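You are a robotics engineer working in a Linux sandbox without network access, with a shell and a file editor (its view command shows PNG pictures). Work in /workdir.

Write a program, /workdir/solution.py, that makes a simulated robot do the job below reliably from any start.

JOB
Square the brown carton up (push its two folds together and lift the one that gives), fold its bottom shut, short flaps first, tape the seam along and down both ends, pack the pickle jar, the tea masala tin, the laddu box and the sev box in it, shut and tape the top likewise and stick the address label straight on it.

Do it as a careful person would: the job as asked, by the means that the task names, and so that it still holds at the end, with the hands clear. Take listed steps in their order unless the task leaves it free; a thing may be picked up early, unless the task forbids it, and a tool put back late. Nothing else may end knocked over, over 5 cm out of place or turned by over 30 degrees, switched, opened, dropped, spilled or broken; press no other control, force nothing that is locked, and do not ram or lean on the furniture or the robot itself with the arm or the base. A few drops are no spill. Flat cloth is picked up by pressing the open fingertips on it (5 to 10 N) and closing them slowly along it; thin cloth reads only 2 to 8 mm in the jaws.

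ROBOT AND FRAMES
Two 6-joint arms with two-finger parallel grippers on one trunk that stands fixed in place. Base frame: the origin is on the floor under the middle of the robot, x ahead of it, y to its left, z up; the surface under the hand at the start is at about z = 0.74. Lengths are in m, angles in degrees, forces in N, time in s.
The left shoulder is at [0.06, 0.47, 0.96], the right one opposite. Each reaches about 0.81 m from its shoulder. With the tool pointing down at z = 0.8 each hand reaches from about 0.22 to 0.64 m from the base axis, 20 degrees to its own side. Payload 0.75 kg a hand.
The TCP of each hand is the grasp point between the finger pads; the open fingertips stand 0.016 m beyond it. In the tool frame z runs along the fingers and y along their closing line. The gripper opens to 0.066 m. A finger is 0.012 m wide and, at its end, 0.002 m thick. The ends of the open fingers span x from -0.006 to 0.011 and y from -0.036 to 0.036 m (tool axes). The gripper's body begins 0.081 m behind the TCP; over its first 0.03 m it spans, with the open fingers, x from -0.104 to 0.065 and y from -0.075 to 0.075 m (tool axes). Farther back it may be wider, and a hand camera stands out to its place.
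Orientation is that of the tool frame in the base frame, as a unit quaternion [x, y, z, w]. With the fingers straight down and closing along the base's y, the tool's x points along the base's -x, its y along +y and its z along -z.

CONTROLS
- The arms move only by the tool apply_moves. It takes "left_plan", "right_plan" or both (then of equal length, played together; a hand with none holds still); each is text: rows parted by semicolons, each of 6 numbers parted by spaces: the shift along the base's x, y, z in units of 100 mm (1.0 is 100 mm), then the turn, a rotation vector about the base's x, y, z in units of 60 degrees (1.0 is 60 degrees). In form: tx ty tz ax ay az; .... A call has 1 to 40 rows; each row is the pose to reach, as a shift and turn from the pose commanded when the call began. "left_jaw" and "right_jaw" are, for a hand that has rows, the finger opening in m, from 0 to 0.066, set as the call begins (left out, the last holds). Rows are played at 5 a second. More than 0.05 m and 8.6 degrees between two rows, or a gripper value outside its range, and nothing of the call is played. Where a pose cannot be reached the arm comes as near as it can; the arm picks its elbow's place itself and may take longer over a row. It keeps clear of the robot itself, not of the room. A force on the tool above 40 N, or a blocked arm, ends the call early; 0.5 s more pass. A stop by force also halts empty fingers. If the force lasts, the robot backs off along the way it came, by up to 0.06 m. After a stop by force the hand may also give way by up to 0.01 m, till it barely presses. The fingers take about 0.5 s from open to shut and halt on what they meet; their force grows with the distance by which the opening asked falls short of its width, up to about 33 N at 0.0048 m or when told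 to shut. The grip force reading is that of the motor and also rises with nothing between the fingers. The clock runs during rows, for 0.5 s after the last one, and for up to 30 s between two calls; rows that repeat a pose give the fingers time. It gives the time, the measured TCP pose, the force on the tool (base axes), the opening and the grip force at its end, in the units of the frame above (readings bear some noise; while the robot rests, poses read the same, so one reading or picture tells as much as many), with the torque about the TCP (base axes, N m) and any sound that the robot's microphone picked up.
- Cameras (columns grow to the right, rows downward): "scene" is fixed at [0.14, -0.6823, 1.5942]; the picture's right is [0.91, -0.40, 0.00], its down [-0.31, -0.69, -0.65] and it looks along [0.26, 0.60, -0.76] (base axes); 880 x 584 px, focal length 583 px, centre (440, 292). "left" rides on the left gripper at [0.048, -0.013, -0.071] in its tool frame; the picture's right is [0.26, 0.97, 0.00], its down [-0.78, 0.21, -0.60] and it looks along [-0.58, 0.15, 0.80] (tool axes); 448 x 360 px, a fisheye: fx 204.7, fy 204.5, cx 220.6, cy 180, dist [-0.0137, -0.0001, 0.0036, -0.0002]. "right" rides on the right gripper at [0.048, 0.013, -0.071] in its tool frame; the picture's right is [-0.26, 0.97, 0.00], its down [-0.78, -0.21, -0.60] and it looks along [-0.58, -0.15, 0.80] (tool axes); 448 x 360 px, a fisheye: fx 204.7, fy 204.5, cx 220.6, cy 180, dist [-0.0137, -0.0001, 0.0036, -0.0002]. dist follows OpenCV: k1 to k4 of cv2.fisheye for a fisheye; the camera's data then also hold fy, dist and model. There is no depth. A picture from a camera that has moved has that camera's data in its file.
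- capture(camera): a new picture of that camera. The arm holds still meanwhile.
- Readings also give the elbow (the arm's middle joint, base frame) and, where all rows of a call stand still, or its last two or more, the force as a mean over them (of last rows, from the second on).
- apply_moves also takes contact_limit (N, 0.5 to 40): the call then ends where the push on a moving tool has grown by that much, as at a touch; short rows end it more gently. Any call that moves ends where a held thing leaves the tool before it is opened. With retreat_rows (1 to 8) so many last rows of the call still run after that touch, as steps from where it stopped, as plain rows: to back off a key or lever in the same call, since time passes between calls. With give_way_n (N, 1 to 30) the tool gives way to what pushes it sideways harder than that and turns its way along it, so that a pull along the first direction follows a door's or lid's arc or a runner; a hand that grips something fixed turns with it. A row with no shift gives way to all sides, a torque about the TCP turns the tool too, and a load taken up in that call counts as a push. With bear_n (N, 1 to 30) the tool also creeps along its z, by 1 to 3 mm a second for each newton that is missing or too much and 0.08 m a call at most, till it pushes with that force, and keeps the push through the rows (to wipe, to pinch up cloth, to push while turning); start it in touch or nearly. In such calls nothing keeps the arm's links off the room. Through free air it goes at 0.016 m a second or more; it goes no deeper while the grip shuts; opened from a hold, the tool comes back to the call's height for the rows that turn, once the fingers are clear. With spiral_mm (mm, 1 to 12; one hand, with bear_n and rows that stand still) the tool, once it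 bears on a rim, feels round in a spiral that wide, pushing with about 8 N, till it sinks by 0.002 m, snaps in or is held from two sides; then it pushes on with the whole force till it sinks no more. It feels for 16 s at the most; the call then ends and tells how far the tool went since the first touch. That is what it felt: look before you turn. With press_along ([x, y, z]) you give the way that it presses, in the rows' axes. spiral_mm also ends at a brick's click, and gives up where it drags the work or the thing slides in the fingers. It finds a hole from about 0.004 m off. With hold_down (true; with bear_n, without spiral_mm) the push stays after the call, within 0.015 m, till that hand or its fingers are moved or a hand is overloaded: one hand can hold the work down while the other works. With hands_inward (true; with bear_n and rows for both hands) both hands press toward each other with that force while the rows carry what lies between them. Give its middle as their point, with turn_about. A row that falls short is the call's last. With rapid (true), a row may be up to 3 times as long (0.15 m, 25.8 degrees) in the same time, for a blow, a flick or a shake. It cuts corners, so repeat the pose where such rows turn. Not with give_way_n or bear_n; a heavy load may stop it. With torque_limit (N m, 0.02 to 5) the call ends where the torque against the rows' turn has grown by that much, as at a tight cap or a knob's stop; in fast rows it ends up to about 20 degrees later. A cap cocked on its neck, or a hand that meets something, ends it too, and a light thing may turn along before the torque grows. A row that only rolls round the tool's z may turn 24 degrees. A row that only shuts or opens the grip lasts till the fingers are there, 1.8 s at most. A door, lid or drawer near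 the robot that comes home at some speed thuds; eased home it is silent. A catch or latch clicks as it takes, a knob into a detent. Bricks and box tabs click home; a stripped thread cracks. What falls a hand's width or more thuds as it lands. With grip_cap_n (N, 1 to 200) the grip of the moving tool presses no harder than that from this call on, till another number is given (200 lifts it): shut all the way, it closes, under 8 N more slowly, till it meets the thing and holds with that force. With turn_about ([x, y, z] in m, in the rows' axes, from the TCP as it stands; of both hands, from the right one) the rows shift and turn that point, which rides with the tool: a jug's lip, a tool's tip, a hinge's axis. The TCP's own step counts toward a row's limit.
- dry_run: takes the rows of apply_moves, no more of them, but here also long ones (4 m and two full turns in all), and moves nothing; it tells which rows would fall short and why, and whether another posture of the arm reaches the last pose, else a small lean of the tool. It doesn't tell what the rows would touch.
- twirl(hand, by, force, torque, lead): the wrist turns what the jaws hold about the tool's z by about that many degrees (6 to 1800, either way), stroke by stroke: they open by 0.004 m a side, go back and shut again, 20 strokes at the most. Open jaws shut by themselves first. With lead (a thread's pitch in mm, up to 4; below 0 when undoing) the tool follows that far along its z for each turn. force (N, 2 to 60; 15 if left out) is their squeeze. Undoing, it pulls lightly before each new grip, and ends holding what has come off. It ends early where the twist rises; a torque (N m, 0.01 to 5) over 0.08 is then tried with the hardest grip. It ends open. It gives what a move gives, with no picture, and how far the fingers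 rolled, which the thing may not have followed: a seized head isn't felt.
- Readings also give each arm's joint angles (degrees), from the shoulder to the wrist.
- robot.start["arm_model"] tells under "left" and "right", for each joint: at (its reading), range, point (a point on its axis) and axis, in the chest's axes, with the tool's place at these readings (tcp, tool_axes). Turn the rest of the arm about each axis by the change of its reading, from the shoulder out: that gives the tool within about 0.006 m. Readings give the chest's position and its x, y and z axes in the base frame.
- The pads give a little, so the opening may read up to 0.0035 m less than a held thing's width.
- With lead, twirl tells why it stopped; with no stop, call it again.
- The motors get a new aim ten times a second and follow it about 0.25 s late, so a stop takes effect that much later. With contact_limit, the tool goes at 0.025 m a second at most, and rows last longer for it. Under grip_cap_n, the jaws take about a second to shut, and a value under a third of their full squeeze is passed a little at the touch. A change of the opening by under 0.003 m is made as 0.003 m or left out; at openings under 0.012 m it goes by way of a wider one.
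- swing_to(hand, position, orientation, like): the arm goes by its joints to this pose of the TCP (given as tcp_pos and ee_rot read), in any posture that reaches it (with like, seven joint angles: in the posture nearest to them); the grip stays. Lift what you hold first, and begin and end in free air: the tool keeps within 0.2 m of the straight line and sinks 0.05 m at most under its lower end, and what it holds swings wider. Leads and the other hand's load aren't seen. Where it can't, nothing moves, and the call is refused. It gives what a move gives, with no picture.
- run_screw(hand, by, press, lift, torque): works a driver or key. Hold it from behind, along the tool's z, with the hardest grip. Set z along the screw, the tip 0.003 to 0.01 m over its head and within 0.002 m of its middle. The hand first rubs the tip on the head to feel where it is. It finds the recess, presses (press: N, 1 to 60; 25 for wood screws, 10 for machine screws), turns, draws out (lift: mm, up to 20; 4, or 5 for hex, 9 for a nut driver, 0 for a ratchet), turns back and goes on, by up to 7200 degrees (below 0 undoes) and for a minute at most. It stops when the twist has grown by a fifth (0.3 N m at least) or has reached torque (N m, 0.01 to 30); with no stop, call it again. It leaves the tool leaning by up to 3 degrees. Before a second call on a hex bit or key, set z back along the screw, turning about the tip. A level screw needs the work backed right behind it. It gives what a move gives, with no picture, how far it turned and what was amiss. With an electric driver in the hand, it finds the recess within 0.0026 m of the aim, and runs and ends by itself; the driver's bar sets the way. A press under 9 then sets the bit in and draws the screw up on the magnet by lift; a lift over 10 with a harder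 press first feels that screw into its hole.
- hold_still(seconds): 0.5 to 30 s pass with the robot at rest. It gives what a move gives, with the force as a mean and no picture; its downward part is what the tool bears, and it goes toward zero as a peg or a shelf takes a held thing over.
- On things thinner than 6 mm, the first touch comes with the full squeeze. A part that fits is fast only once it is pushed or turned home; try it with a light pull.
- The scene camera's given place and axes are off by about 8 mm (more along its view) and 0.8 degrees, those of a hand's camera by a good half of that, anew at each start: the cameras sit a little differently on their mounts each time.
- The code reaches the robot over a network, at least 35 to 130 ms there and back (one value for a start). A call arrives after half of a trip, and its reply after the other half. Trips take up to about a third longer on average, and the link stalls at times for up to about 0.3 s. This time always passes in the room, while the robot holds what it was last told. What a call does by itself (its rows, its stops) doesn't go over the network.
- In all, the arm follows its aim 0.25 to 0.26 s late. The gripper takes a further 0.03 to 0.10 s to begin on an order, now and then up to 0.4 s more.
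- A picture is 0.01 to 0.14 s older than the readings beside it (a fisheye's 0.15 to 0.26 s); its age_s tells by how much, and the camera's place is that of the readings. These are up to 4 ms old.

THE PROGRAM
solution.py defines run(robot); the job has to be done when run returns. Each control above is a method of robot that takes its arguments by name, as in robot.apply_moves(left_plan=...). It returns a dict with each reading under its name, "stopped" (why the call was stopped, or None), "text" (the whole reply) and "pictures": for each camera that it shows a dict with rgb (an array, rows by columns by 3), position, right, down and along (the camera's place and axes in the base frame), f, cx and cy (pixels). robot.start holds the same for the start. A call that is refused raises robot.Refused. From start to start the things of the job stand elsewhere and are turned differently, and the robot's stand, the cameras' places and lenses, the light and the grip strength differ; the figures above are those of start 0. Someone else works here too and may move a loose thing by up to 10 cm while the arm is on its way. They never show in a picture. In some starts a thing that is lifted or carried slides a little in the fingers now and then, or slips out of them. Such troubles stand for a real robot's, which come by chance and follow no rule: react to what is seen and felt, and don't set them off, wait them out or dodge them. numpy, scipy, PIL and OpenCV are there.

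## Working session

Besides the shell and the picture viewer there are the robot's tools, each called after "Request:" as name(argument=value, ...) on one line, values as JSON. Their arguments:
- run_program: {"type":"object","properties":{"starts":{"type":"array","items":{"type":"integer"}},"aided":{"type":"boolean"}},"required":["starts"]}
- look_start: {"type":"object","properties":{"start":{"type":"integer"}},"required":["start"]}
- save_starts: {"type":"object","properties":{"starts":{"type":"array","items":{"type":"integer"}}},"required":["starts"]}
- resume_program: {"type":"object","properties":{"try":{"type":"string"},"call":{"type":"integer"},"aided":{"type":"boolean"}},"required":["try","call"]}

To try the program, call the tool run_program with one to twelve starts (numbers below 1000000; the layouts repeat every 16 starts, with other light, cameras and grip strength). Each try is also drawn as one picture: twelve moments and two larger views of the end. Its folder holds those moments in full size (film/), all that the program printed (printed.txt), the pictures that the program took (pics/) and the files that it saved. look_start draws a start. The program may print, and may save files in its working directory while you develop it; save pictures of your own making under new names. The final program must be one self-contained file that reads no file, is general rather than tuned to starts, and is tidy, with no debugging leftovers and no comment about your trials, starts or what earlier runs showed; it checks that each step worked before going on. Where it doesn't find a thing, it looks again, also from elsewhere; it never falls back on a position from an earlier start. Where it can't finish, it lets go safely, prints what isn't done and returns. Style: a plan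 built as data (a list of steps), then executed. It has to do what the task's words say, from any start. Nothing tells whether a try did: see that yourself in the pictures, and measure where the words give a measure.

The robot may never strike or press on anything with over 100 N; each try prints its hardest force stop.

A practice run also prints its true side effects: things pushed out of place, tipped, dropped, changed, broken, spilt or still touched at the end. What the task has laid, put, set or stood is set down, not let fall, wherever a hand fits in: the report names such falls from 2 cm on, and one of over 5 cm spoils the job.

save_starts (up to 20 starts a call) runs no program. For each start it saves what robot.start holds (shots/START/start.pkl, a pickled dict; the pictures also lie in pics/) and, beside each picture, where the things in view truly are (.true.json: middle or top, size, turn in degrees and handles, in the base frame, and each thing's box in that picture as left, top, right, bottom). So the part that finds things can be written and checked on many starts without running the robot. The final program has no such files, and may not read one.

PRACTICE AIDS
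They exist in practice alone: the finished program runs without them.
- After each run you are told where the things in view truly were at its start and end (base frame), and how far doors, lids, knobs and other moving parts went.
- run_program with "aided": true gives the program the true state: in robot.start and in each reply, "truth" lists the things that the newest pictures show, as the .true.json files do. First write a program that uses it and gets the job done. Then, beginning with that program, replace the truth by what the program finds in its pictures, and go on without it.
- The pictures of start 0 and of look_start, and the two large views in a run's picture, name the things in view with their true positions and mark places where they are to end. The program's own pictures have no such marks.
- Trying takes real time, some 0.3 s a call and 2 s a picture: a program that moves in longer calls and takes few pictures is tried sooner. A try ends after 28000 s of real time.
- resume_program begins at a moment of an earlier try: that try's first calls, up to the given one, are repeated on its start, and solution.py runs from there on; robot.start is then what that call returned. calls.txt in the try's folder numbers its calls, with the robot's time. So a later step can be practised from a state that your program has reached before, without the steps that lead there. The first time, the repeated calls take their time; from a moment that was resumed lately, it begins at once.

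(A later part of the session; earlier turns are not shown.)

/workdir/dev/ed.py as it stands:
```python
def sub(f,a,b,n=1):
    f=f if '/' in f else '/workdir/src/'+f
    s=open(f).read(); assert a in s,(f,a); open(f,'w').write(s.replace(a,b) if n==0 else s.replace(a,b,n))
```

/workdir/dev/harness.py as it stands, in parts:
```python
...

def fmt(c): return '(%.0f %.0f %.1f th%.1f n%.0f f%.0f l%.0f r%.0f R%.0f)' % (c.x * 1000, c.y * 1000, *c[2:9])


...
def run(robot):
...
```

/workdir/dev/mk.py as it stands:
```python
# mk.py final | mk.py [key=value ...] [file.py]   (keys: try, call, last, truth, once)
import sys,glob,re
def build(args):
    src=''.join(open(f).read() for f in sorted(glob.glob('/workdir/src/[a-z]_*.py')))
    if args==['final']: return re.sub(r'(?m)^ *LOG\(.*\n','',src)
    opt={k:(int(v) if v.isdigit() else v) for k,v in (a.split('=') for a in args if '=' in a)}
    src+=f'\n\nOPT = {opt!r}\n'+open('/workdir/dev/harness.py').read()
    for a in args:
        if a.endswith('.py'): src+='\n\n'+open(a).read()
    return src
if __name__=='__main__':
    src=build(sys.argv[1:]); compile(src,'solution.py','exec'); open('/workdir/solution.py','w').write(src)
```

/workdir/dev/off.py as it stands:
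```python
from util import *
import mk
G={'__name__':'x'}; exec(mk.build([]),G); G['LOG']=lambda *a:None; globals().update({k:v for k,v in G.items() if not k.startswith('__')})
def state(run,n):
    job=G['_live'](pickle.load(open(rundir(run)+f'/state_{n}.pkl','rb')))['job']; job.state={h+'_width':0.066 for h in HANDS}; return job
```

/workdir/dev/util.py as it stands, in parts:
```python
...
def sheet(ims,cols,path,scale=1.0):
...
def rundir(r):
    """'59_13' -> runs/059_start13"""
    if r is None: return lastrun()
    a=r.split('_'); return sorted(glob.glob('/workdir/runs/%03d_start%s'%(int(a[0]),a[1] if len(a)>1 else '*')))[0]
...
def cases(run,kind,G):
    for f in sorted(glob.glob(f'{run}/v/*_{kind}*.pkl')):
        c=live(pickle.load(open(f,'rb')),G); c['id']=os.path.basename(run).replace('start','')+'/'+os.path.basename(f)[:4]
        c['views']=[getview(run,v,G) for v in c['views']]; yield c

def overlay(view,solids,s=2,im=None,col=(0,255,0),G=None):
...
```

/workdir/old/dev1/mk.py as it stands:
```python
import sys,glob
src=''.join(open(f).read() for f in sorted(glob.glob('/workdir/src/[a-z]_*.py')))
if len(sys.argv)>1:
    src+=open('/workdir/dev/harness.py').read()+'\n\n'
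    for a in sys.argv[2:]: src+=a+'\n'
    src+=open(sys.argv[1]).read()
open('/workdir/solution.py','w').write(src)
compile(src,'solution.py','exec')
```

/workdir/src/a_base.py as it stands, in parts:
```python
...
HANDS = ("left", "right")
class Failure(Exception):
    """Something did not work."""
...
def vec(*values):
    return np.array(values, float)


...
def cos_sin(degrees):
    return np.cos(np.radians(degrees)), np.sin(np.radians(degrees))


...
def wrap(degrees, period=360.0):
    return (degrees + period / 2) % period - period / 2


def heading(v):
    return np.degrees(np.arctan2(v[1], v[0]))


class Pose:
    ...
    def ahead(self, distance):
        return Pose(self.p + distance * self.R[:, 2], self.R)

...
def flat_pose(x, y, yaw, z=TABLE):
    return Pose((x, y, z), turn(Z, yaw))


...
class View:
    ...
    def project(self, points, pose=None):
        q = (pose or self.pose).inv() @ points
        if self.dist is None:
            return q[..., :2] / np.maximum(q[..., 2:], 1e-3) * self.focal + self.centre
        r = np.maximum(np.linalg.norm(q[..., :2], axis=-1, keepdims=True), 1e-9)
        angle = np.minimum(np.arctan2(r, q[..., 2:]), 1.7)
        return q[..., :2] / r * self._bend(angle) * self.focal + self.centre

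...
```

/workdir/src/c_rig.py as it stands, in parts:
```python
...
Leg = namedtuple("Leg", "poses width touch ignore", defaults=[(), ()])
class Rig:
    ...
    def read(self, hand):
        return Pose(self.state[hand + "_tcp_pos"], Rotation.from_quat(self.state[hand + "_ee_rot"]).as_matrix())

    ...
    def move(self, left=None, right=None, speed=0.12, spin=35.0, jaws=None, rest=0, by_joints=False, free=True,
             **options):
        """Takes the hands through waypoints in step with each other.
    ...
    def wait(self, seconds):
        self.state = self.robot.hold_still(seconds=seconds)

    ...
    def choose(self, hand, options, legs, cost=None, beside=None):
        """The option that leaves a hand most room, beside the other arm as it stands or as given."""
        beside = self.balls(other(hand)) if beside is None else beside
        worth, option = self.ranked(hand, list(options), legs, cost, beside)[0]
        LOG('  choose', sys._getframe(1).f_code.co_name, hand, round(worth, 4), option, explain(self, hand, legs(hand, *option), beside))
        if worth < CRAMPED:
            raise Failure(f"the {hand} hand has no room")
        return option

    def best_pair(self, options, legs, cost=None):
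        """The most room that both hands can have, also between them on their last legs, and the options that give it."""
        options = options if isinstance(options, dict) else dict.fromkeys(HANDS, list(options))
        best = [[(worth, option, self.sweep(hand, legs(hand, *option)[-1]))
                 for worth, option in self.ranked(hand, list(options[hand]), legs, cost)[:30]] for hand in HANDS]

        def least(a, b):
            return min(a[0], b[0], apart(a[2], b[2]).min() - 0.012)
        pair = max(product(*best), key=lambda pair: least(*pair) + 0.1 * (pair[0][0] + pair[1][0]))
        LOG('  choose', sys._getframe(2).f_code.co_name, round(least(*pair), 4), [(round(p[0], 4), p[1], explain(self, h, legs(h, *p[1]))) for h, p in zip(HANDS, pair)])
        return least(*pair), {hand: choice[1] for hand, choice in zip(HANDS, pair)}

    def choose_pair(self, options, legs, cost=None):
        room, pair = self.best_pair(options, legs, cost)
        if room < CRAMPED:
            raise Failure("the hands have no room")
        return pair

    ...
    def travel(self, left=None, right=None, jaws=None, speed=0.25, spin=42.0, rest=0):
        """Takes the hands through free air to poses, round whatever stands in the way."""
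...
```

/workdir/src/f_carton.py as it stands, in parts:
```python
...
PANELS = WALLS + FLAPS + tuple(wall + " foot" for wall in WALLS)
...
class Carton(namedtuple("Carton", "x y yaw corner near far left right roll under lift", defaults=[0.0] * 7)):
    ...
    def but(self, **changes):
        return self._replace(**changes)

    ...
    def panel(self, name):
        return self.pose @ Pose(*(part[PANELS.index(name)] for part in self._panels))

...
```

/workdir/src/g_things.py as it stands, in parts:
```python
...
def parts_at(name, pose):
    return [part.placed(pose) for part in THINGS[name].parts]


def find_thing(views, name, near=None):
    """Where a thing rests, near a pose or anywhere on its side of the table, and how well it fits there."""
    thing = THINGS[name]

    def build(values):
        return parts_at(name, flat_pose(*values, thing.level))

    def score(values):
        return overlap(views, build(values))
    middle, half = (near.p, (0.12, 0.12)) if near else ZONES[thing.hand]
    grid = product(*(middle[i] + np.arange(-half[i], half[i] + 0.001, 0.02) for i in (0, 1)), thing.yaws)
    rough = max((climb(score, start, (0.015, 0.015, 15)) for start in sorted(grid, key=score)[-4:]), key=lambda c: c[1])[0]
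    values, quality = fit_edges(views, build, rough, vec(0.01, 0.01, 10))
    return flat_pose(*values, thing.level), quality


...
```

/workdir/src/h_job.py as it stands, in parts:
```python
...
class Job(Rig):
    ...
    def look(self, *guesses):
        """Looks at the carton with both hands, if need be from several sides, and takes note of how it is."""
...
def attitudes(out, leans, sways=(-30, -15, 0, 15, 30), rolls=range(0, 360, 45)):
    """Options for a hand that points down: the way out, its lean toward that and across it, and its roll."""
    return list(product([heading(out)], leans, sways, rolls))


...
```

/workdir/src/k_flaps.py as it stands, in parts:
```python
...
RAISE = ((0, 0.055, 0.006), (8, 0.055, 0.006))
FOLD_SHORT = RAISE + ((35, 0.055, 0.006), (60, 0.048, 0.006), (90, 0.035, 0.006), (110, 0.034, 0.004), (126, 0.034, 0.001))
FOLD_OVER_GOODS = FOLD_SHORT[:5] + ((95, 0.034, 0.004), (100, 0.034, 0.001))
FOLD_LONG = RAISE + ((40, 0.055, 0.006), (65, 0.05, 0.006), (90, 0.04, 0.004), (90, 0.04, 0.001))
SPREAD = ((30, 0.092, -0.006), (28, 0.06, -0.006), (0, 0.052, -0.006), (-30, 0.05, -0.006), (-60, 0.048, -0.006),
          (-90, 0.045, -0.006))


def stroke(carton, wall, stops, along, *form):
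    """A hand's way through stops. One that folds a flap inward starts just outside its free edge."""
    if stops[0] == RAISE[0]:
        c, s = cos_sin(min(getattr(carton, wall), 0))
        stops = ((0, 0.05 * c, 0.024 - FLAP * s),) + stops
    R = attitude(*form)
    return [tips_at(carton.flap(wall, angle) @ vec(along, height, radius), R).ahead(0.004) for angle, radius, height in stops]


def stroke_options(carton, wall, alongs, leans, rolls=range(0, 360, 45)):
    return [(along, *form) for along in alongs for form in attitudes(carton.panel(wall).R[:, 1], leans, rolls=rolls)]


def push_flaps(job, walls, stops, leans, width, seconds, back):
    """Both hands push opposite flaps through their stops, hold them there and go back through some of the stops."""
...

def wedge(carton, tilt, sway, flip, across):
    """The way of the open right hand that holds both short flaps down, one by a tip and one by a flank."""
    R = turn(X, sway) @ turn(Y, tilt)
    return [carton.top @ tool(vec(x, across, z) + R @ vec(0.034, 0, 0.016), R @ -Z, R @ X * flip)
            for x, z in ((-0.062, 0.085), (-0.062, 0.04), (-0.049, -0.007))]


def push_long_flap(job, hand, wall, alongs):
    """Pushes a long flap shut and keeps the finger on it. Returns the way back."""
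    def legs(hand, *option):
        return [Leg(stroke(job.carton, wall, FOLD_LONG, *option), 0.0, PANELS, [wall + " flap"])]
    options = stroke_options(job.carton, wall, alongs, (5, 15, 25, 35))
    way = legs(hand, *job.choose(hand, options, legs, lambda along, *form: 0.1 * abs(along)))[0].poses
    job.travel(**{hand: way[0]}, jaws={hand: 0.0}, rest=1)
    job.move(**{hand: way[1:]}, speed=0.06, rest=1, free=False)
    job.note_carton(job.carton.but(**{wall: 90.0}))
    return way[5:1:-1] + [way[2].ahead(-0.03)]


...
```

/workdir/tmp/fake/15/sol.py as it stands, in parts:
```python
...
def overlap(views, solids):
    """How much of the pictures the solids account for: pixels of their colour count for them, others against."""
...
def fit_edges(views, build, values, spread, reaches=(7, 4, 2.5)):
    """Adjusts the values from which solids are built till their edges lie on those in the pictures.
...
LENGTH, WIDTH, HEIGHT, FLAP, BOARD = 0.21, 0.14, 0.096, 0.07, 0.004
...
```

```bash
cd /workdir/dev; cat > /tmp/e.py <<'E'
from ed import sub
sub('k_flaps.py','''SPREAD = ((30, 0.092, -0.006), (28, 0.06, -0.006), (0, 0.052, -0.006), (-30, 0.05, -0.006), (-60, 0.048, -0.006),
          (-90, 0.045, -0.006))
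''','''SPREAD = ((0, 0.052, -0.006), (-30, 0.05, -0.006), (-60, 0.048, -0.006), (-90, 0.045, -0.006))
''')
sub('k_flaps.py','''    """A hand's way through stops. One that folds a flap inward starts just outside its free edge."""
    if stops[0] == RAISE[0]:
        c, s = cos_sin(min(getattr(carton, wall), 0))
        stops = ((0, 0.05 * c, 0.024 - FLAP * s),) + stops
''','''    """A hand's way through stops, from just behind the flap as it stands."""
    angle = getattr(carton, wall)
    if stops == SPREAD:
        stops = ((max(angle, 0) + 14, 0.088, -0.006), (max(angle, 0) + 12, 0.06, -0.006)) + stops
    else:
        c, s = cos_sin(min(angle, 0))
        stops = ((0, 0.05 * c, 0.024 - FLAP * s),) + stops
''')
a=open('/workdir/src/k_flaps.py').read()
i=a.index('def stroke_options'); j=a.index('def wedge')
a=a[:i]+'''def push_flaps(job, walls, stops, leans, seconds, back, right_jaws=0.0):
    """Both hands push opposite flaps through their stops, hold them there and go back through some of the stops.

    Open jaws keep both fingertips on their flap, so that the carton can't turn away."""
    carton = job.carton
    walls, stops, jaws = (dict(zip(HANDS, pair)) for pair in (walls, stops, (0.0, right_jaws)))

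    def legs(hand, *form):
        way = stroke(carton, walls[hand], stops[hand], 0.0, *form)
        return [Leg(way[:1], jaws[hand]), Leg(way, jaws[hand], PANELS, [wall + " flap" for wall in walls.values()])]
    forms = job.choose_pair({hand: attitudes(carton.panel(walls[hand]).R[:, 1], leans, *([0], (0, 180)) if jaws[hand] else ())
                             for hand in HANDS}, legs)
    ways = {hand: legs(hand, *forms[hand])[1].poses for hand in HANDS}
    job.travel(**{hand: ways[hand][0] for hand in HANDS}, jaws=jaws, rest=1)
    job.move(**{hand: ways[hand][1:] for hand in HANDS}, speed=0.06, free=False)
    job.wait(seconds)
    job.move(**{hand: [way[i] for i in back] + [way[back[-1]].ahead(-0.05)] for hand, way in ways.items()}, speed=0.1)
    return job.look(carton.but(**{walls[hand]: 0.58 * stops[hand][-1][0] for hand in HANDS}), carton)


def fold_short_flaps(job):
    left = FOLD_OVER_GOODS if job.carton.under else FOLD_SHORT
    carton = push_flaps(job, ("left", "right"), (left, FOLD_SHORT), (-5, 5, 15, 25), 6, (5, 4))
    if min(carton.left, carton.right) < 48:
        raise Failure("the short flaps don't stay folded")


def spread_flaps(job, *walls):
    carton = push_flaps(job, walls, (SPREAD, SPREAD), (-10, 0, 10, 20, 30), 2, (4, 3), 0.066)
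    if max(getattr(carton, wall) for wall in walls) > -30:
        raise Failure("the flaps don't stay spread")


def raise_flaps(job, *walls):
    carton = push_flaps(job, walls, (RAISE, RAISE), (-15, -5, 5, 15, 25), 2, (1,))
    if min(getattr(carton, wall) for wall in walls) < -28:
        raise Failure("the flaps don't stay up")


'''+a[j:]
a=a.replace('''    options = stroke_options(job.carton, wall, alongs, (5, 15, 25, 35))
''','''    options = [(along, *form) for along in alongs for form in attitudes(job.carton.panel(wall).R[:, 1], (5, 15, 25, 35))]
''')
open('/workdir/src/k_flaps.py','w').write(a)
sub('c_rig.py',"sys._getframe(2).f_code.co_name","caller()")
sub('c_rig.py',"sys._getframe(1).f_code.co_name","caller()")
sub('./harness.py',"def fmt(c)","def caller(): return [f.name for f in traceback.extract_stack() if f.name not in ('caller', 'choose', 'choose_pair', 'best_pair')][-1]\n\n\ndef fmt(c)")
E
python3 /tmp/e.py 2>&1 || PYTHONPATH=. python3 /tmp/e.py; cd ..; python3 dev/mk.py try=069_start1 call=191 once=1 last=16
```

```text
Traceback (most recent call last):
  File "/tmp/e.py", line 1, in <module>
    from ed import sub
ModuleNotFoundError: No module named 'ed'
```

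Request:
resume_program(try="069_start1", call=191, aided=true)

```text
start 1: the program ran to its end; ended at 471 s after 20 calls; force stops 0; side effects: none; picture: runs/070_start1/film.png
truly, at the start (base frame, m): brown carton middle [0.427, 0.05, 0.742], turned -91.0 degrees; pickle jar middle [0.53, 0.464, 0.78], turned -54.0 degrees; brown carton inside top [0.384, 0.051, 0.813], turned -91.0 degrees; tea masala tin middle [0.576, 0.379, 0.779], turned -68.0 degrees; laddu box middle [0.44, 0.415, 0.764], turned -59.0 degrees; sev box middle [0.486, 0.33, 0.766], turned -59.0 degrees; address label middle [0.382, -0.46, 0.815], turned -82.0 degrees; brown carton back bottom flap middle [0.34, -0.088, 0.751], turned to 0.0 degrees (shut 90.0, open 0.0); brown carton front bottom flap middle [0.343, 0.052, 0.742], turned to 0.0 degrees (shut 90.0, open 0.0); brown carton back wall middle [0.424, -0.09, 0.751], turned to 178.0 degrees (shut 90.0, open 0.0); brown carton left bottom flap middle [0.347, 0.087, 0.748], turned to 0.0 degrees (shut 90.0, open 0.0); brown carton left wall middle [0.427, 0.085, 0.748], turned to 2.0 degrees (shut 90.0, open 0.0); brown carton back top flap middle [0.508, -0.091, 0.751], turned to 0.0 degrees (shut 90.0, open 0.0); brown carton front top flap middle [0.51, 0.049, 0.742], turned to 0.0 degrees (shut 90.0, open 0.0); brown carton left top flap middle [0.507, 0.084, 0.748], turned to 0.0 degrees (shut 90.0, open 0.0); yellow tray middle [0.505, 0.395, 0.746], turned -62.0 degrees
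truly, at the end (base frame, m): brown carton middle [0.45, 0.004, 0.79], turned -90.0 degrees; pickle jar middle [0.53, 0.464, 0.78], turned -54.0 degrees; tea masala tin middle [0.576, 0.379, 0.779], turned -68.0 degrees; laddu box middle [0.44, 0.415, 0.764], turned -59.0 degrees; sev box middle [0.486, 0.33, 0.766], turned -59.0 degrees; address label middle [0.382, -0.46, 0.815], turned -82.0 degrees; yellow tray middle [0.505, 0.395, 0.746], turned -62.0 degrees; label feeder middle [0.408, -0.457, 0.777], turned -82.0 degrees; red tape gun middle [0.452, -0.281, 0.769], turned -9.0 degrees; brown carton right top flap middle [0.377, -0.129, 0.858], turned to -47.6 degrees (shut 90.0, open 0.0); brown carton left top flap middle [0.379, 0.136, 0.86], turned to -43.7 degrees (shut 90.0, open 0.0); brown carton left wall middle [0.379, 0.111, 0.79], turned to 90.0 degrees (shut 90.0, open 0.0); brown carton right wall middle [0.377, -0.102, 0.79], turned to 90.0 degrees (shut 90.0, open 0.0); brown carton left bottom flap middle [0.379, 0.076, 0.746], turned to 89.8 degrees (shut 90.0, open 0.0); folded yellow t-shirt middle [0.483, -0.759, 0.77], turned -89.0 degrees
truly, parts that move: brown carton back bottom flap turns from 90 (shut) to 0 (open) degrees: 0 at the start, 0 to 90.3 on the way, 90.1 at the end; brown carton front bottom flap turns from 90 (shut) to 0 (open) degrees: 0 at the start, 0 to 90.3 on the way, 90.2 at the end; brown carton back wall turns from 90 (shut) to 0 (open) degrees: 178 at the start, 90 to 178 on the way, 90 at the end; brown carton left bottom flap turns from 90 (shut) to 0 (open) degrees: 0 at the start, 0 to 90 on the way, 89.8 at the end; brown carton left wall turns from 90 (shut) to 0 (open) degrees: 2 at the start, 2 to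 90 on the way, 90 at the end; brown carton back top flap turns from 90 (shut) to 0 (open) degrees: 0 at the start, -81.4 to 0.8 on the way, -43.8 at the end; brown carton front top flap turns from 90 (shut) to 0 (open) degrees: 0 at the start, -77.7 to 1.4 on the way, -41.6 at the end; brown carton left top flap turns from 90 (shut) to 0 (open) degrees: 0 at the start, -81.6 to 1.8 on the way, -43.7 at the end
```

```bash
cd /workdir; V=vantage W=260 dev/lg 70 | tail -40
```

```text
# 070_start1
== 10 spread the short flaps [191] sim 425 real 0
  choose push_flaps 0.019 [((0.0193), ((89.88797626765802), 20, -30, 225), ''), ((0.019), ((-90.11202373234198), 0, 0, 180), '')]
   mv 192 ('l', [-1, 1, -1, 0, 0, 1], [-6, 3, 0]) ('r', [0, 0, -3, 0, 1, 0], [-4, -4, -1])
   mv 193 ('l', [-2, -3, 7, -1, 0, 0], [2, -1, 5]) ('r', [-1, 0, 5, 0, 0, 0], [2, 2, 5])
   mv 195 ('l', [-1, -1, 3, 0, 0, 0], [-1, 1, -1]) ('r', [1, 1, 2, 0, 0, 0], [0, -1, -3])
   mv 196 ('l', [-1, -1, -1, 0, 0, -1], [3, -4, 1]) ('r', [-1, 0, 0, 0, 0, 0], [3, 4, 1])
  track [198] (379 10 -89.9 th89.8 n-2 f2 l-43 r-47 R0) q0.66 0.4s true (378 5 -90.6 th90.0 n1 f1 l-44 r-48 R0)
== 11 spread the long flaps [198] sim 438 real 26
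  choose push_flaps 0.0178 [((0.0192), ((0.1142412097002399), 0, 30, 0), ''), ((0.0178), ((-179.88575879029978), 30, 0, 0), '')]
   mv 199 ('l', [0, 1, -5, 1, 0, 1], [0, 0, 2]) ('r', [2, -2, -2, -1, 2, 0], [-2, -5, -1])
   mv 200 ('l', [-5, -9, 10, -1, 0, -1], [-7, 0, 6]) ('r', [4, -1, 9, 0, -1, 1], [3, 3, 8])
   mv 202 ('l', [3, 1, -1, 0, 0, 0], [4, -4, 0]) ('r', [-2, 0, 2, 0, 0, 0], [0, 0, -2])
   mv 203 ('l', [0, -3, 7, 0, 0, -1], [3, -3, 1]) ('r', [0, 1, 1, -1, 1, -1], [4, 5, 1])
  track [205] (378 10 -89.7 th89.9 n-43 f-42 l-43 r-47 R0) q0.78 0.3s true (378 4 -90.4 th90.0 n-44 f-42 l-44 r-48 R0)
== 12 pack the pickle jar [205] sim 458 real 56
   mv 206 ('r', [2, 4, 4, 0, 0, 1], [4, 0, 2])
   mv 207 ('l', [-4, 0, 0, 0, 0, 0], [-5, 0, -1])
  find [208] pickle jar [524. 470.] -40.0 q0.67 0.1s err [-6.  6.] 14.0
  choose pack left 0.0005 (0, 0, 180) <2 L1@1 ball11 left flap>
   mv 209 ('l', [2, -1, 0, -1, 2, 0], [-5, 0, 1])
  find [210] pickle jar [523. 472.] 19.3 q0.29 0.1s err [-7.  8.] 73.3
!! [210] attempt 0 Failure("the pickle jar isn't where it was") [('pack', 1873), ('confirm', 1181)]
STOPPED at 12 pack the pickle jar
```

```bash
cd /workdir/dev; sed -n 60,90p util.py; cat t_things.py | head -40; cat > t_find.py <<'E'
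# t_find.py run[/n,n] ...: re-run find_thing on kept cases, draw overlays
from off import *
ims=[]
for a in sys.argv[1:]:
    r,_,ns=a.partition('/')
    for c in cases(rundir(r),'find',G):
        if ns and int(c['id'][-4:]) not in map(int,ns.split(',')): continue
        P,q=G['_find'](c['views'],c['name'],c['near']); t=c['truth']
        print(c['id'],c['name'],(P.p*1000).round(),round(heading(P.R[:,0]),1),'q%.2f'%q, '' if t is None else ('err',((P.p-t.p)*1000).round()[:2],round(wrap(heading(P.R[:,0])-heading(t.R[:,0]),180),1)))
        for v in c['views']:
            im=overlay(v,parts_at(c['name'],P),2,G=G); m=((v.project(P.p)*2).astype(int)).clip((200,160),(696,560)); ims.append(im[m[1]-160:m[1]+160,m[0]-200:m[0]+200])
sheet(ims,4 if len(ims)>6 else 3,'/workdir/tmp/a.png')
E
python3 t_find.py 70_1
```

```text
    if im is None:
        im=view.rgb.copy(); h=view.hidden>0; im[h]=(im[h]*0.6+np.array([60,0,60])).astype(np.uint8)
        im=cv2.resize(im,None,fx=s,fy=s,interpolation=cv2.INTER_CUBIC)
    for i,marks,found,normal,w in G['edge_finds'](view,solids,2.5):
        q=(view.project(solids[i].pose@marks)+0.5)*s-0.5
        for a,ww in zip(q,w):
            if np.isfinite(ww): cv2.circle(im,tuple(np.round(a*16).astype(int)),16,col if ww>0.6 else (0,255,255) if ww>0.2 else (255,0,255),-1,cv2.LINE_AA,4)
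    return im
def start_view(s,c,G):
    v=G['View'](loadpic(f'/workdir/shots/{s}/pics/000_{c}.png')); st=pickle.load(open(f'/workdir/shots/{s}/start.pkl','rb'))
    for h in ('left','right'):
        q=np.delete(np.array(st[h+'_joint angles']),2); b=G['arm_balls'](h,q,G['hand_balls'](h,st[h+'_width'])); v.hide(b+[0,0,0,0.003])
    return v
from util import *
from lay2 import world
import time
G=load_src('abcdefg'); globals().update(G)
ims=[]
for s in map(int,sys.argv[1].split(',')):
    T=world(s); v=start_view(s,'left',G); im=None; out=[]
    for n in GOODS:
        t0=time.time(); P,q=find_thing([v],n); im=overlay(v,parts_at(n,P),im=im,G=G)
        out.append('%s %s q%.2f %.1fs'%(n[:3],((P.p-T[n]['centre'])*1000).round(0) if n in T else '?',q,time.time()-t0))
    ims.append(im); v=start_view(s,'scene',G); im=None
    for n in (GUN,LABEL):
        t0=time.time(); P,q=find_thing([v],n); im=overlay(v,parts_at(n,P),im=im,G=G,s=1.2)
        out.append('%s %s %.0f q%.2f %.1fs'%(n[:3],P.p.round(3),heading(P.R[:,0]),q,time.time()-t0))
    E=find_table_edge([v]); draw(v,[(E@vec(0,-.5,0),E@vec(0,.5,0))],s=1.2,im=im)
    ims.append(im); print(s,' | '.join(out))
sheet(ims,2,'/workdir/tmp/a.png',0.9)
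070_1/0208 pickle jar [524. 470. 780.] -40.0 q0.67 ('err', array([-6.,  6.]), np.float64(14.0))
070_1/0210 pickle jar [523. 472. 780.] 19.3 q0.29 ('err', array([-7.,  8.]), np.float64(73.3))
```

View /workdir/tmp/a.png

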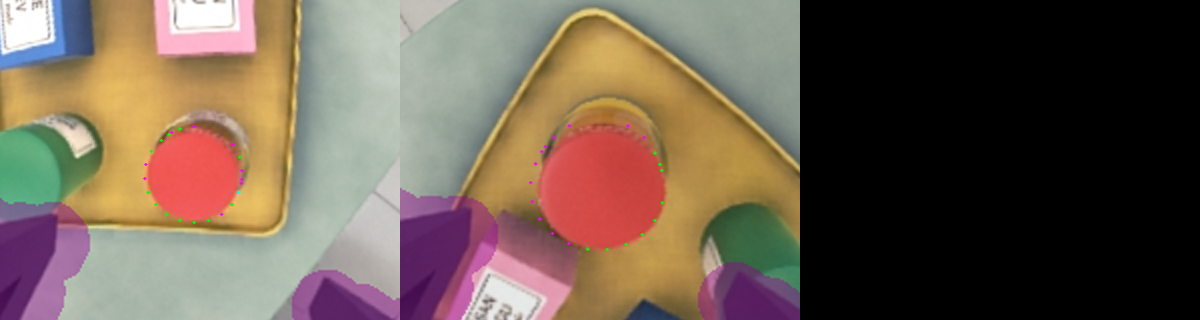

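```bash
cd /workdir/dev; export PYTHONPATH=/workdir/dev; python3 - <<'E'
from ed import sub
sub('g_things.py','''    def build(values):
        return parts_at(name, flat_pose(*values, thing.level))

    def score(values):
        return overlap(views, build(values))
''','''    def score(values):
        return overlap(views, parts_at(name, flat_pose(*values, thing.level)))
''')
sub('g_things.py','''    values, quality = fit_edges(views, build, rough, vec(0.01, 0.01, 10))
    return flat_pose(*values, thing.level), quality
''','''    values, quality = fit_edges(views, lambda values: parts_at(name, flat_pose(*values)), (*rough, thing.level),
                                vec(0.01, 0.01, 10, 0.003))
    return flat_pose(*values), quality
''')
E
ls ../runs/*/v/*find* | sed 's/.*runs.//' | tr '\n' ' '; python3 t_find.py 70_1 60_1 62_1 59_1
```

```text
059_start1/v/0034_findlad.pkl 059_start1/v/0034_findpic.pkl 059_start1/v/0034_findsev.pkl 059_start1/v/0034_findtea.pkl 059_start1/v/0036_findpic.pkl 059_start1/v/0038_findpic.pkl 059_start1/v/0040_findpic.pkl 059_start1/v/0042_findsev.pkl 059_start1/v/0044_findsev.pkl 059_start1/v/0046_findsev.pkl 060_start1/v/0036_findlad.pkl 060_start1/v/0036_findpic.pkl 060_start1/v/0036_findsev.pkl 060_start1/v/0036_findtea.pkl 060_start1/v/0040_findadd.pkl 060_start1/v/0040_findtap.pkl 062_start1/v/0128_findtap.pkl 062_start1/v/0130_findtap.pkl 063_start1/v/0128_findtap.pkl 063_start1/v/0130_findtap.pkl 064_start1/v/0128_findtap.pkl 064_start1/v/0130_findtap.pkl 065_start1/v/0128_findtap.pkl 065_start1/v/0130_findtap.pkl 066_start1/v/0128_findtap.pkl 066_start1/v/0130_findtap.pkl 067_start1/v/0128_findtap.pkl 067_start1/v/0130_findtap.pkl 068_start1/v/0128_findtap.pkl 068_start1/v/0130_findtap.pkl 068_start1/v/0159_findtap.pkl 070_start1/v/0208_findpic.pkl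 070_start1/v/0210_findpic.pkl Traceback (most recent call last):
  File "/workdir/dev/t_find.py", line 2, in <module>
    from off import *
  File "/workdir/dev/off.py", line 1, in <module>
    from util import *
  File "/workdir/dev/util.py", line 3, in <module>
    import numpy as np, cv2
ModuleNotFoundError: No module named 'cv2'
```

View /workdir/tmp/a.png

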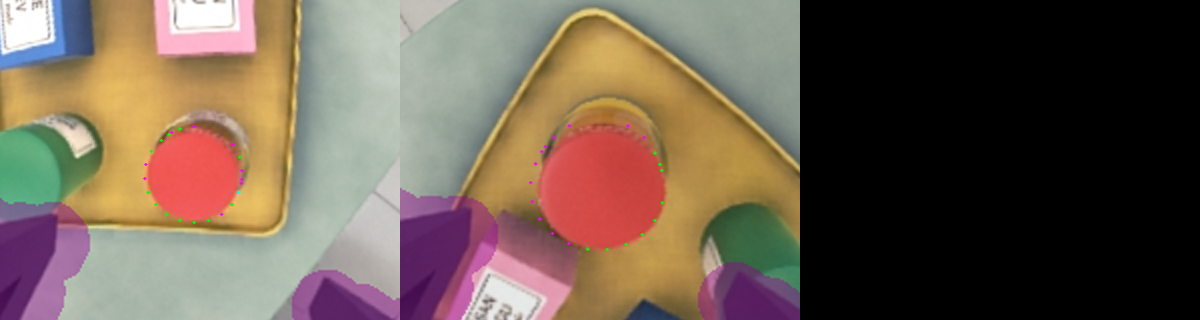

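```bash
cd /workdir/dev; python3 t_find.py 70_1 60_1 68_1
```

```text
070_1/0208 pickle jar [528. 470. 768.] -24.6 q0.84 ('err', array([-2.,  6.]), np.float64(29.4))
070_1/0210 pickle jar [523. 469. 774.] 33.0 q0.90 ('err', array([-7.,  5.]), np.float64(87.0))
060_1/0036 laddu box [434. 421. 760.] 122.3 q0.75 ('err', array([-6.,  6.]), np.float64(1.3))
060_1/0036 pickle jar [525. 471. 775.] -6.8 q0.86 ('err', array([-5.,  7.]), np.float64(47.2))
060_1/0036 sev box [482. 336. 760.] -58.3 q0.56 ('err', array([-4.,  6.]), np.float64(0.7))
060_1/0036 tea masala tin [573. 387. 771.] -3.6 q0.68 ('err', array([-3.,  8.]), np.float64(64.4))
060_1/0040 address label [ 388. -455.  812.] 8.5 q0.65 ('err', array([6., 5.]), np.float64(0.5))
060_1/0040 tape gun [ 589. -340.  769.] -6.3 q0.66 ('err', array([10.,  7.]), np.float64(0.7))
068_1/0128 tape gun [ 588. -342.  771.] -6.6 q0.79 ('err', array([8., 5.]), np.float64(0.4))
068_1/0130 tape gun [ 589. -342.  768.] -6.5 q0.73 ('err', array([9., 5.]), np.float64(0.5))
068_1/0159 tape gun [ 587. -351.  768.] -9.8 q0.69 ('err', array([10.,  7.]), np.float64(1.2))
```

View /workdir/tmp/a.png

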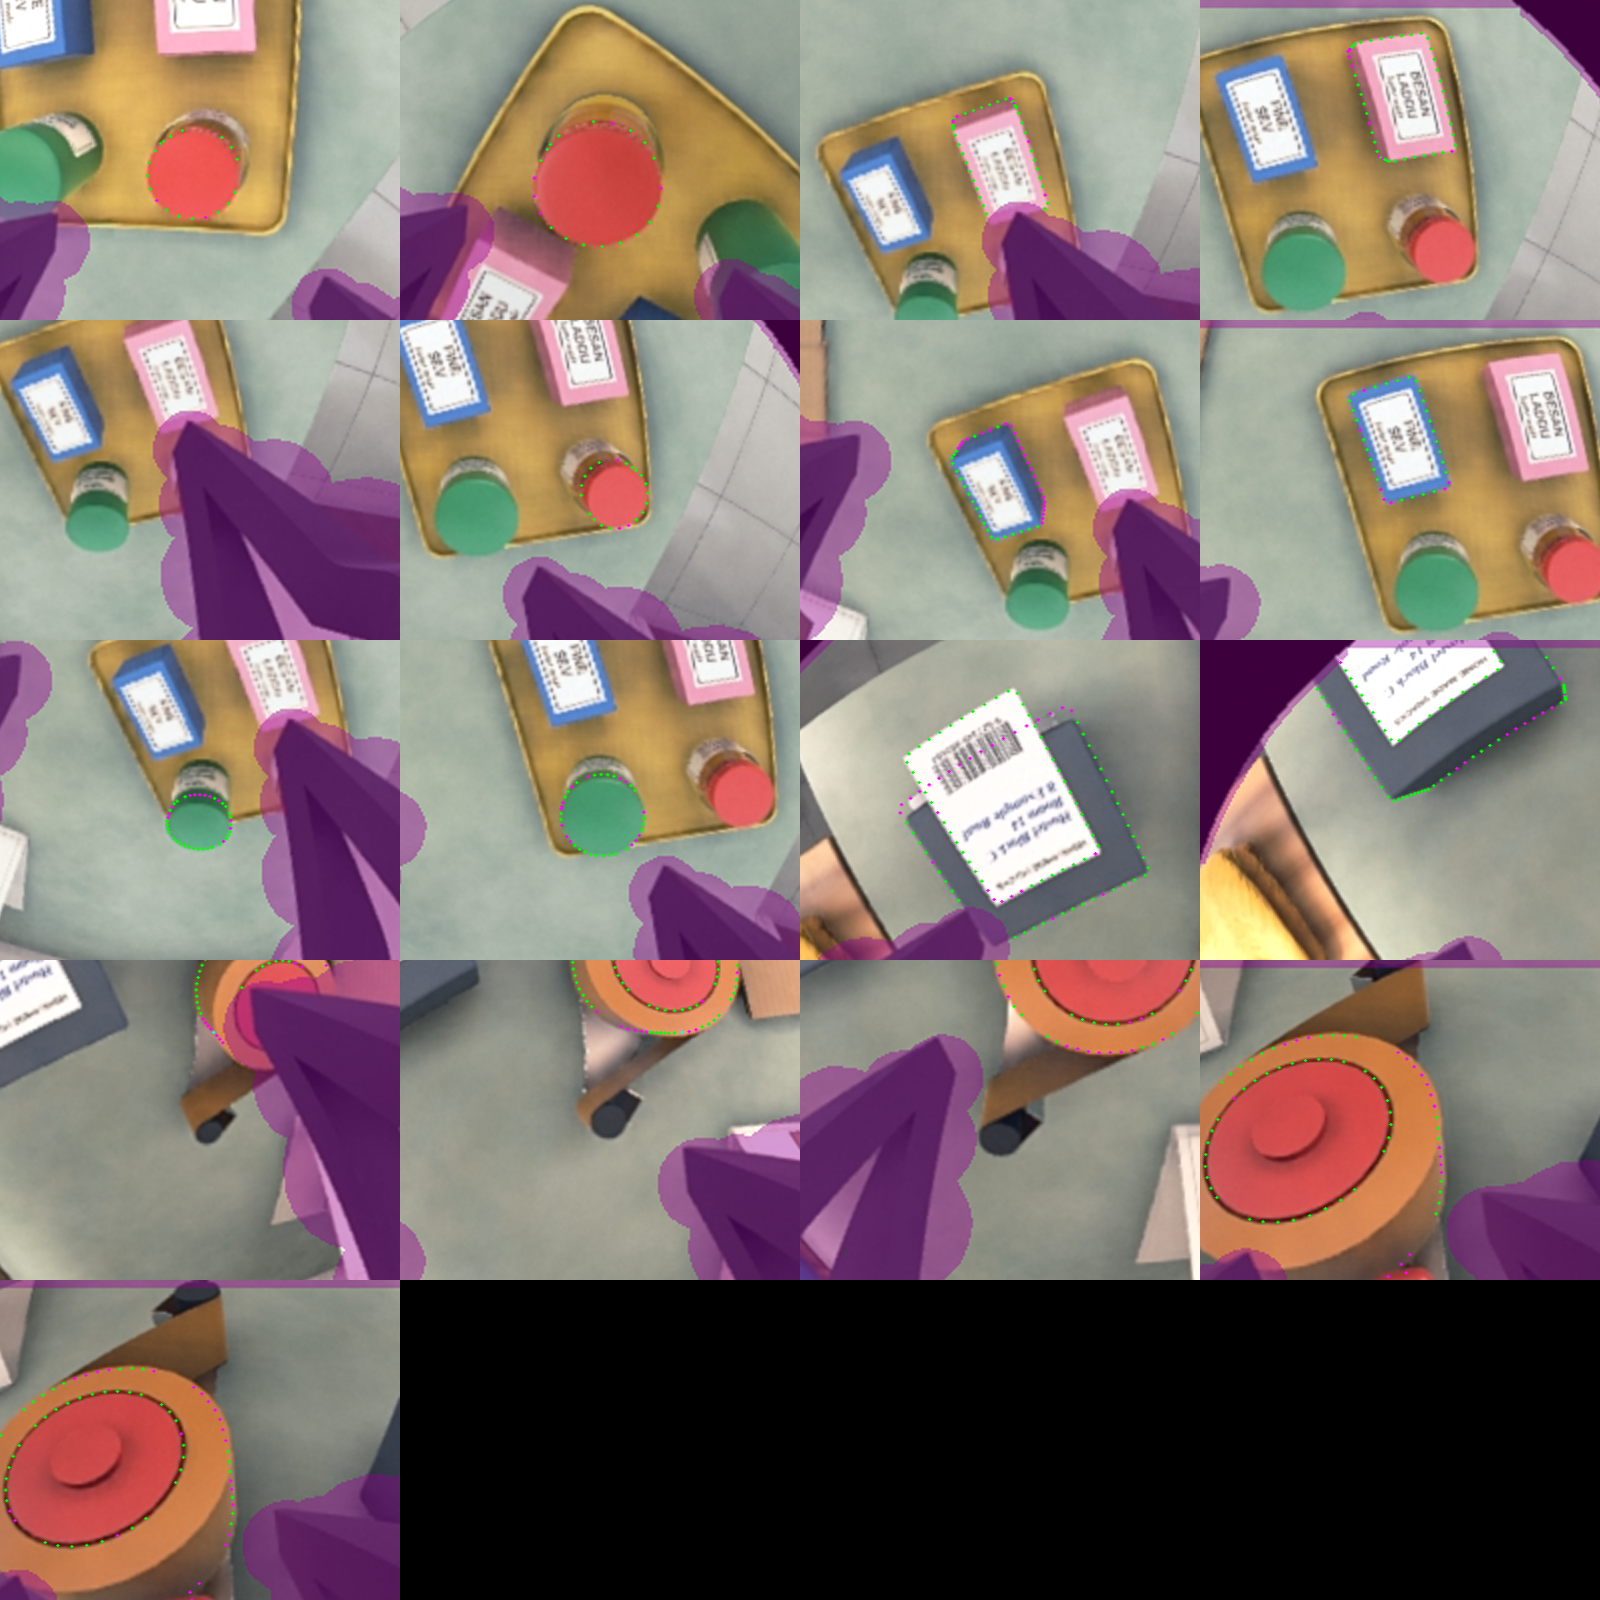

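```bash
cd /workdir/dev; python3 - <<'E'
from ed import sub
sub('g_things.py','''    return flat_pose(*values), quality
''','''    return flat_pose(*values[:3], np.clip(values[3], thing.level - 0.007, thing.level + 0.005)), quality
''')
E
cd ..; python3 dev/mk.py try=070_start1 call=205 once=1 last=16
```

```text
(no output)
```

Request:
resume_program(try="070_start1", call=205, aided=true)

```text
start 1: the program ran to its end; ended at 588 s after 68 calls; force stops 0; side effects: none; picture: runs/071_start1/film.png
truly, at the start (base frame, m): brown carton middle [0.427, 0.05, 0.742], turned -91.0 degrees; pickle jar middle [0.53, 0.464, 0.78], turned -54.0 degrees; brown carton inside top [0.384, 0.051, 0.813], turned -91.0 degrees; tea masala tin middle [0.576, 0.379, 0.779], turned -68.0 degrees; laddu box middle [0.44, 0.415, 0.764], turned -59.0 degrees; sev box middle [0.486, 0.33, 0.766], turned -59.0 degrees; address label middle [0.382, -0.46, 0.815], turned -82.0 degrees; brown carton back bottom flap middle [0.34, -0.088, 0.751], turned to 0.0 degrees (shut 90.0, open 0.0); brown carton front bottom flap middle [0.343, 0.052, 0.742], turned to 0.0 degrees (shut 90.0, open 0.0); brown carton back wall middle [0.424, -0.09, 0.751], turned to 178.0 degrees (shut 90.0, open 0.0); brown carton left bottom flap middle [0.347, 0.087, 0.748], turned to 0.0 degrees (shut 90.0, open 0.0); brown carton left wall middle [0.427, 0.085, 0.748], turned to 2.0 degrees (shut 90.0, open 0.0); brown carton back top flap middle [0.508, -0.091, 0.751], turned to 0.0 degrees (shut 90.0, open 0.0); brown carton front top flap middle [0.51, 0.049, 0.742], turned to 0.0 degrees (shut 90.0, open 0.0); brown carton left top flap middle [0.507, 0.084, 0.748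], turned to 0.0 degrees (shut 90.0, open 0.0); yellow tray middle [0.505, 0.395, 0.746], turned -62.0 degrees
truly, at the end (base frame, m): brown carton middle [0.448, 0.001, 0.79], turned -90.0 degrees; pickle jar middle [0.413, 0.062, 0.783], turned 27.0 degrees; brown carton inside top [0.376, 0.001, 0.748], turned -90.0 degrees; tea masala tin middle [0.342, 0.061, 0.782], turned 14.0 degrees; laddu box middle [0.375, -0.072, 0.767], turned 89.0 degrees; sev box middle [0.375, -0.012, 0.766], turned 90.0 degrees; address label middle [0.382, -0.46, 0.815], turned -82.0 degrees; brown carton right top flap middle [0.375, -0.132, 0.858], turned to -47.3 degrees (shut 90.0, open 0.0); brown carton left top flap middle [0.377, 0.133, 0.86], turned to -43.5 degrees (shut 90.0, open 0.0); brown carton back top flap middle [0.28, 0.002, 0.864], turned to -43.7 degrees (shut 90.0, open 0.0); brown carton right wall middle [0.375, -0.105, 0.79], turned to 90.0 degrees (shut 90.0, open 0.0); brown carton left wall middle [0.377, 0.108, 0.79], turned to 90.0 degrees (shut 90.0, open 0.0); brown carton front top flap middle [0.472, 0.001, 0.865], turned to -41.5 degrees (shut 90.0, open 0.0); brown carton back wall middle [0.304, 0.002, 0.79], turned to 90.0 degrees (shut 90.0, open 0.0); brown carton right bottom flap middle [0.376, -0.07, 0.746], turned to 89.8 degrees (shut 90.0, open 0.0); brown carton left bottom flap middle [0.377, 0.073, 0.745], turned to 89.8 degrees (shut 90.0, open 0.0)
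truly, parts that move: brown carton back bottom flap turns from 90 (shut) to 0 (open) degrees: 0 at the start, 0 to 90.1 on the way, 90.1 at the end; brown carton front bottom flap turns from 90 (shut) to 0 (open) degrees: 0 at the start, 0 to 90.2 on the way, 90.2 at the end; brown carton back wall turns from 90 (shut) to 0 (open) degrees: 178 at the start, 90 to 178 on the way, 90 at the end; brown carton left bottom flap turns from 90 (shut) to 0 (open) degrees: 0 at the start, 0 to 89.9 on the way, 89.8 at the end; brown carton left wall turns from 90 (shut) to 0 (open) degrees: 2 at the start, 2 to 90 on the way, 90 at the end; brown carton back top flap turns from 90 (shut) to 0 (open) degrees: 0 at the start, -81.4 to 0.8 on the way, -43.7 at the end; brown carton front top flap turns from 90 (shut) to 0 (open) degrees: 0 at the start, -77.7 to 0.9 on the way, -41.5 at the end; brown carton left top flap turns from 90 (shut) to 0 (open) degrees: 0 at the start, -81.6 to 0.6 on the way, -43.5 at the end
```

```bash
cd /workdir; V=vantage W=260 dev/lg 71 | tail -70
```

```text
   mv 211 ('l', [-3, 1, -1, 0, 0, 0], [2, 1, 2])
   mv 212 ('l', [0, 0, 0, 0, 0, 0], [1, 0, 2])
   mv 213 ('l', [-1, 0, -3, 0, 1, 0], [-1, 1, 4])
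   mv 214 ('l', [2, -1, -3, 0, 1, 0], [0, 0, -4])
   mv 215 ('l', [1, 3, -1, 3, 1, 0], [0, 1, -1])
  track [216] (380 11 -89.5 th90.5 n-43 f-155 l-45 r-49 R0) q0.42 0.2s true (378 4 -90.4 th90.0 n-44 f-42 l-44 r-48 R0)
   mv 217 ('l', [1, 1, 0, 0, 0, 0], [6, -5, -1])
   mv 218 ('l', [-2, -1, -1, 0, 0, 0], [1, -1, 0])
   mv 219 ('l', [0, 2, 0, 0, 0, 0], [0, 0, 0])
   mv 220 ('l', [0, 2, 0, 0, 0, 0], [-1, 0, 2])
   mv 221 ('l', [3, -1, 7, 0, -1, 0], [-2, 1, -2])
  track [222] (381 12 -88.3 th88.4 n-43 f-50 l-42 r-50 R0) q0.48 0.2s true (378 5 -89.8 th90.0 n-44 f-42 l-44 r-48 R0)
== 13 pack the tea masala tin [222] sim 490 real 56
   mv 223 ('l', [-1, 0, -3, -1, 1, 0], [7, 0, 0])
  find [224] tea masala tin [574. 386.] 9.0 q0.86 0.1s err [-2.  7.] 77.0
  choose pack left -0.0005 (0, 0, 180) <1 L1@1 ball11 left flap>
   mv 225 ('l', [-5, -1, -3, -1, 2, 0], [-1, 0, 1])
  find [226] tea masala tin [572. 384.] -1.4 q0.90 0.1s err [-4.  5.] 66.6
   mv 227 ('l', [1, 1, 2, 0, -1, 0], [1, 0, 1])
   mv 228 ('l', [-1, -1, 0, 0, 0, 0], [2, 0, 1])
   mv 229 ('l', [-2, 0, -2, 0, 1, 0], [-4, 1, 3])
   mv 230 ('l', [2, 1, -1, 0, 0, 0], [0, -1, -2])
   mv 231 ('l', [1, 2, -1, 3, 0, 0], [1, -1, 1])
  track [232] (379 11 -89.4 th90.4 n-43 f-46 l-46 r-55 R0) q0.75 0.2s true (378 5 -89.8 th90.0 n-44 f-42 l-44 r-48 R0)
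   mv 233 ('l', [1, -1, 3, 0, 0, 1], [4, -6, -1])
   mv 234 ('l', [-3, 2, 1, 0, 0, -1], [1, -1, 0])
   mv 235 ('l', [0, 3, -2, 0, 0, 0], [-2, 2, 0])
   mv 236 ('l', [1, 3, -2, 0, 0, 1], [-2, 4, 1])
   mv 237 ('l', [4, -1, 5, 0, 0, 1], [-1, 1, -3])
  track [238] (377 14 -90.3 th89.7 n-43 f-41 l-48 r-40 R0) q0.81 0.2s true (377 8 -90.9 th90.0 n-44 f-42 l-44 r-47 R0)
== 14 pack the laddu box [238] sim 519 real 104
   mv 239 ('l', [-4, -4, 0, -1, 0, -1], [4, 0, 0])
  find [240] laddu box [436. 420.] 122.2 q0.90 0.1s err [-4.  5.] 1.2
  choose pack left -0.0006 (180, 0, 180) <1 L1@1 ball7 right flap>
   mv 241 ('l', [2, 1, -1, 0, 1, -1], [-3, 1, 1])
  find [242] laddu box [432. 419.] 122.0 q0.98 0.1s err [-8.  4.] 1.0
   mv 243 ('l', [-2, 1, 0, 0, 1, 0], [1, 0, 2])
   mv 244 ('l', [-2, -1, 0, 0, 0, 0], [1, 0, 2])
   mv 245 ('l', [0, 0, -1, 0, 0, 0], [2, 0, 11])
   mv 246 ('l', [2, 2, -3, 0, 0, 1], [0, 0, -4])
   mv 247 ('l', [0, 2, -8, 2, 2, 0], [-5, 7, -3])
  track [248] (378 12 -90.6 th90.6 n-54 f-44 l-33 r-46 R0) q0.53 0.2s true (377 9 -91.0 th90.0 n-44 f-42 l-44 r-47 R0)
   mv 249 ('l', [1, -1, -1, 0, 0, 0], [6, -9, 0])
   mv 250 ('l', [-1, 3, 1, 0, 0, 0], [1, -1, 0])
   mv 251 ('l', [1, -1, 4, 0, 0, 0], [-5, 8, 1])
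   mv 252 ('l', [1, -3, 3, -1, 0, 0], [-2, 4, 0])
   mv 253 ('l', [6, -3, 4, 0, 0, 1], [-4, 7, -1])
  track [254] (378 5 -90.0 th90.3 n-65 f-44 l-33 r-49 R0) q0.58 0.2s true (376 2 -90.3 th90.0 n-44 f-42 l-44 r-47 R0)
== 15 pack the sev box [254] sim 551 real 158
   mv 255 ('l', [-4, -3, 6, -2, 0, 0], [4, -1, 0])
  find [256] sev box [484. 335.] 121.7 q0.65 0.1s err [-2.  5.] 0.7
  choose pack left 0.0069 (180, 0, 180) 
   mv 257 ('l', [1, 2, 0, 0, 2, 0], [-3, 1, 0])
  find [258] sev box [478. 335.] 122.0 q0.80 0.1s err [-8.  5.] 1.0
   mv 259 ('l', [-4, 0, -1, 0, 0, 0], [2, 0, 1])
   mv 260 ('l', [-2, 0, -1, 0, 0, 0], [-3, 1, 2])
   mv 261 ('l', [2, 0, 0, 0, -1, 0], [0, 1, 5])
   mv 262 ('l', [5, 0, 0, 0, 0, 0], [0, 0, -3])
   mv 263 ('l', [1, -2, -6, 2, 2, 0], [-5, 7, -2])
  track [264] (378 5 -89.9 th89.9 n-44 f-43 l-38 r-45 R0) q0.58 0.2s true (376 2 -90.4 th90.0 n-44 f-42 l-44 r-47 R0)
   mv 265 ('l', [0, 0, 0, 0, 0, 0], [6, -8, 0])
   mv 266 ('l', [-1, 5, 0, 0, 0, 0], [0, -2, 2])
   mv 267 ('l', [-1, -2, 2, 0, 0, 0], [-3, 6, 0])
   mv 268 ('l', [0, -3, 2, 0, -1, 0], [-2, 3, 0])
   mv 269 ('l', [1, -5, 3, 0, -1, 0], [-4, 7, -2])
  track [270] (378 3 -89.8 th88.5 n-43 f-45 l-32 r-51 R0) q0.66 0.2s true (376 2 -90.4 th90.0 n-44 f-42 l-44 r-47 R0)
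== 16 see that all is packed [270] sim 584 real 209
   mv 271 ('l', [1, 1, 2, 0, 1, 0], [4, -4, 0]) ('r', [-2, -3, -3, 0, 0, 0], [-2, -3, 0])
  track [273] (377 6 -89.7 th90.0 n-44 f-42 l-43 r-46 R0) q0.77 0.3s true (376 1 -90.4 th90.0 n-44 f-42 l-44 r-47 R0)
== END [273] sim 588 real 216
```

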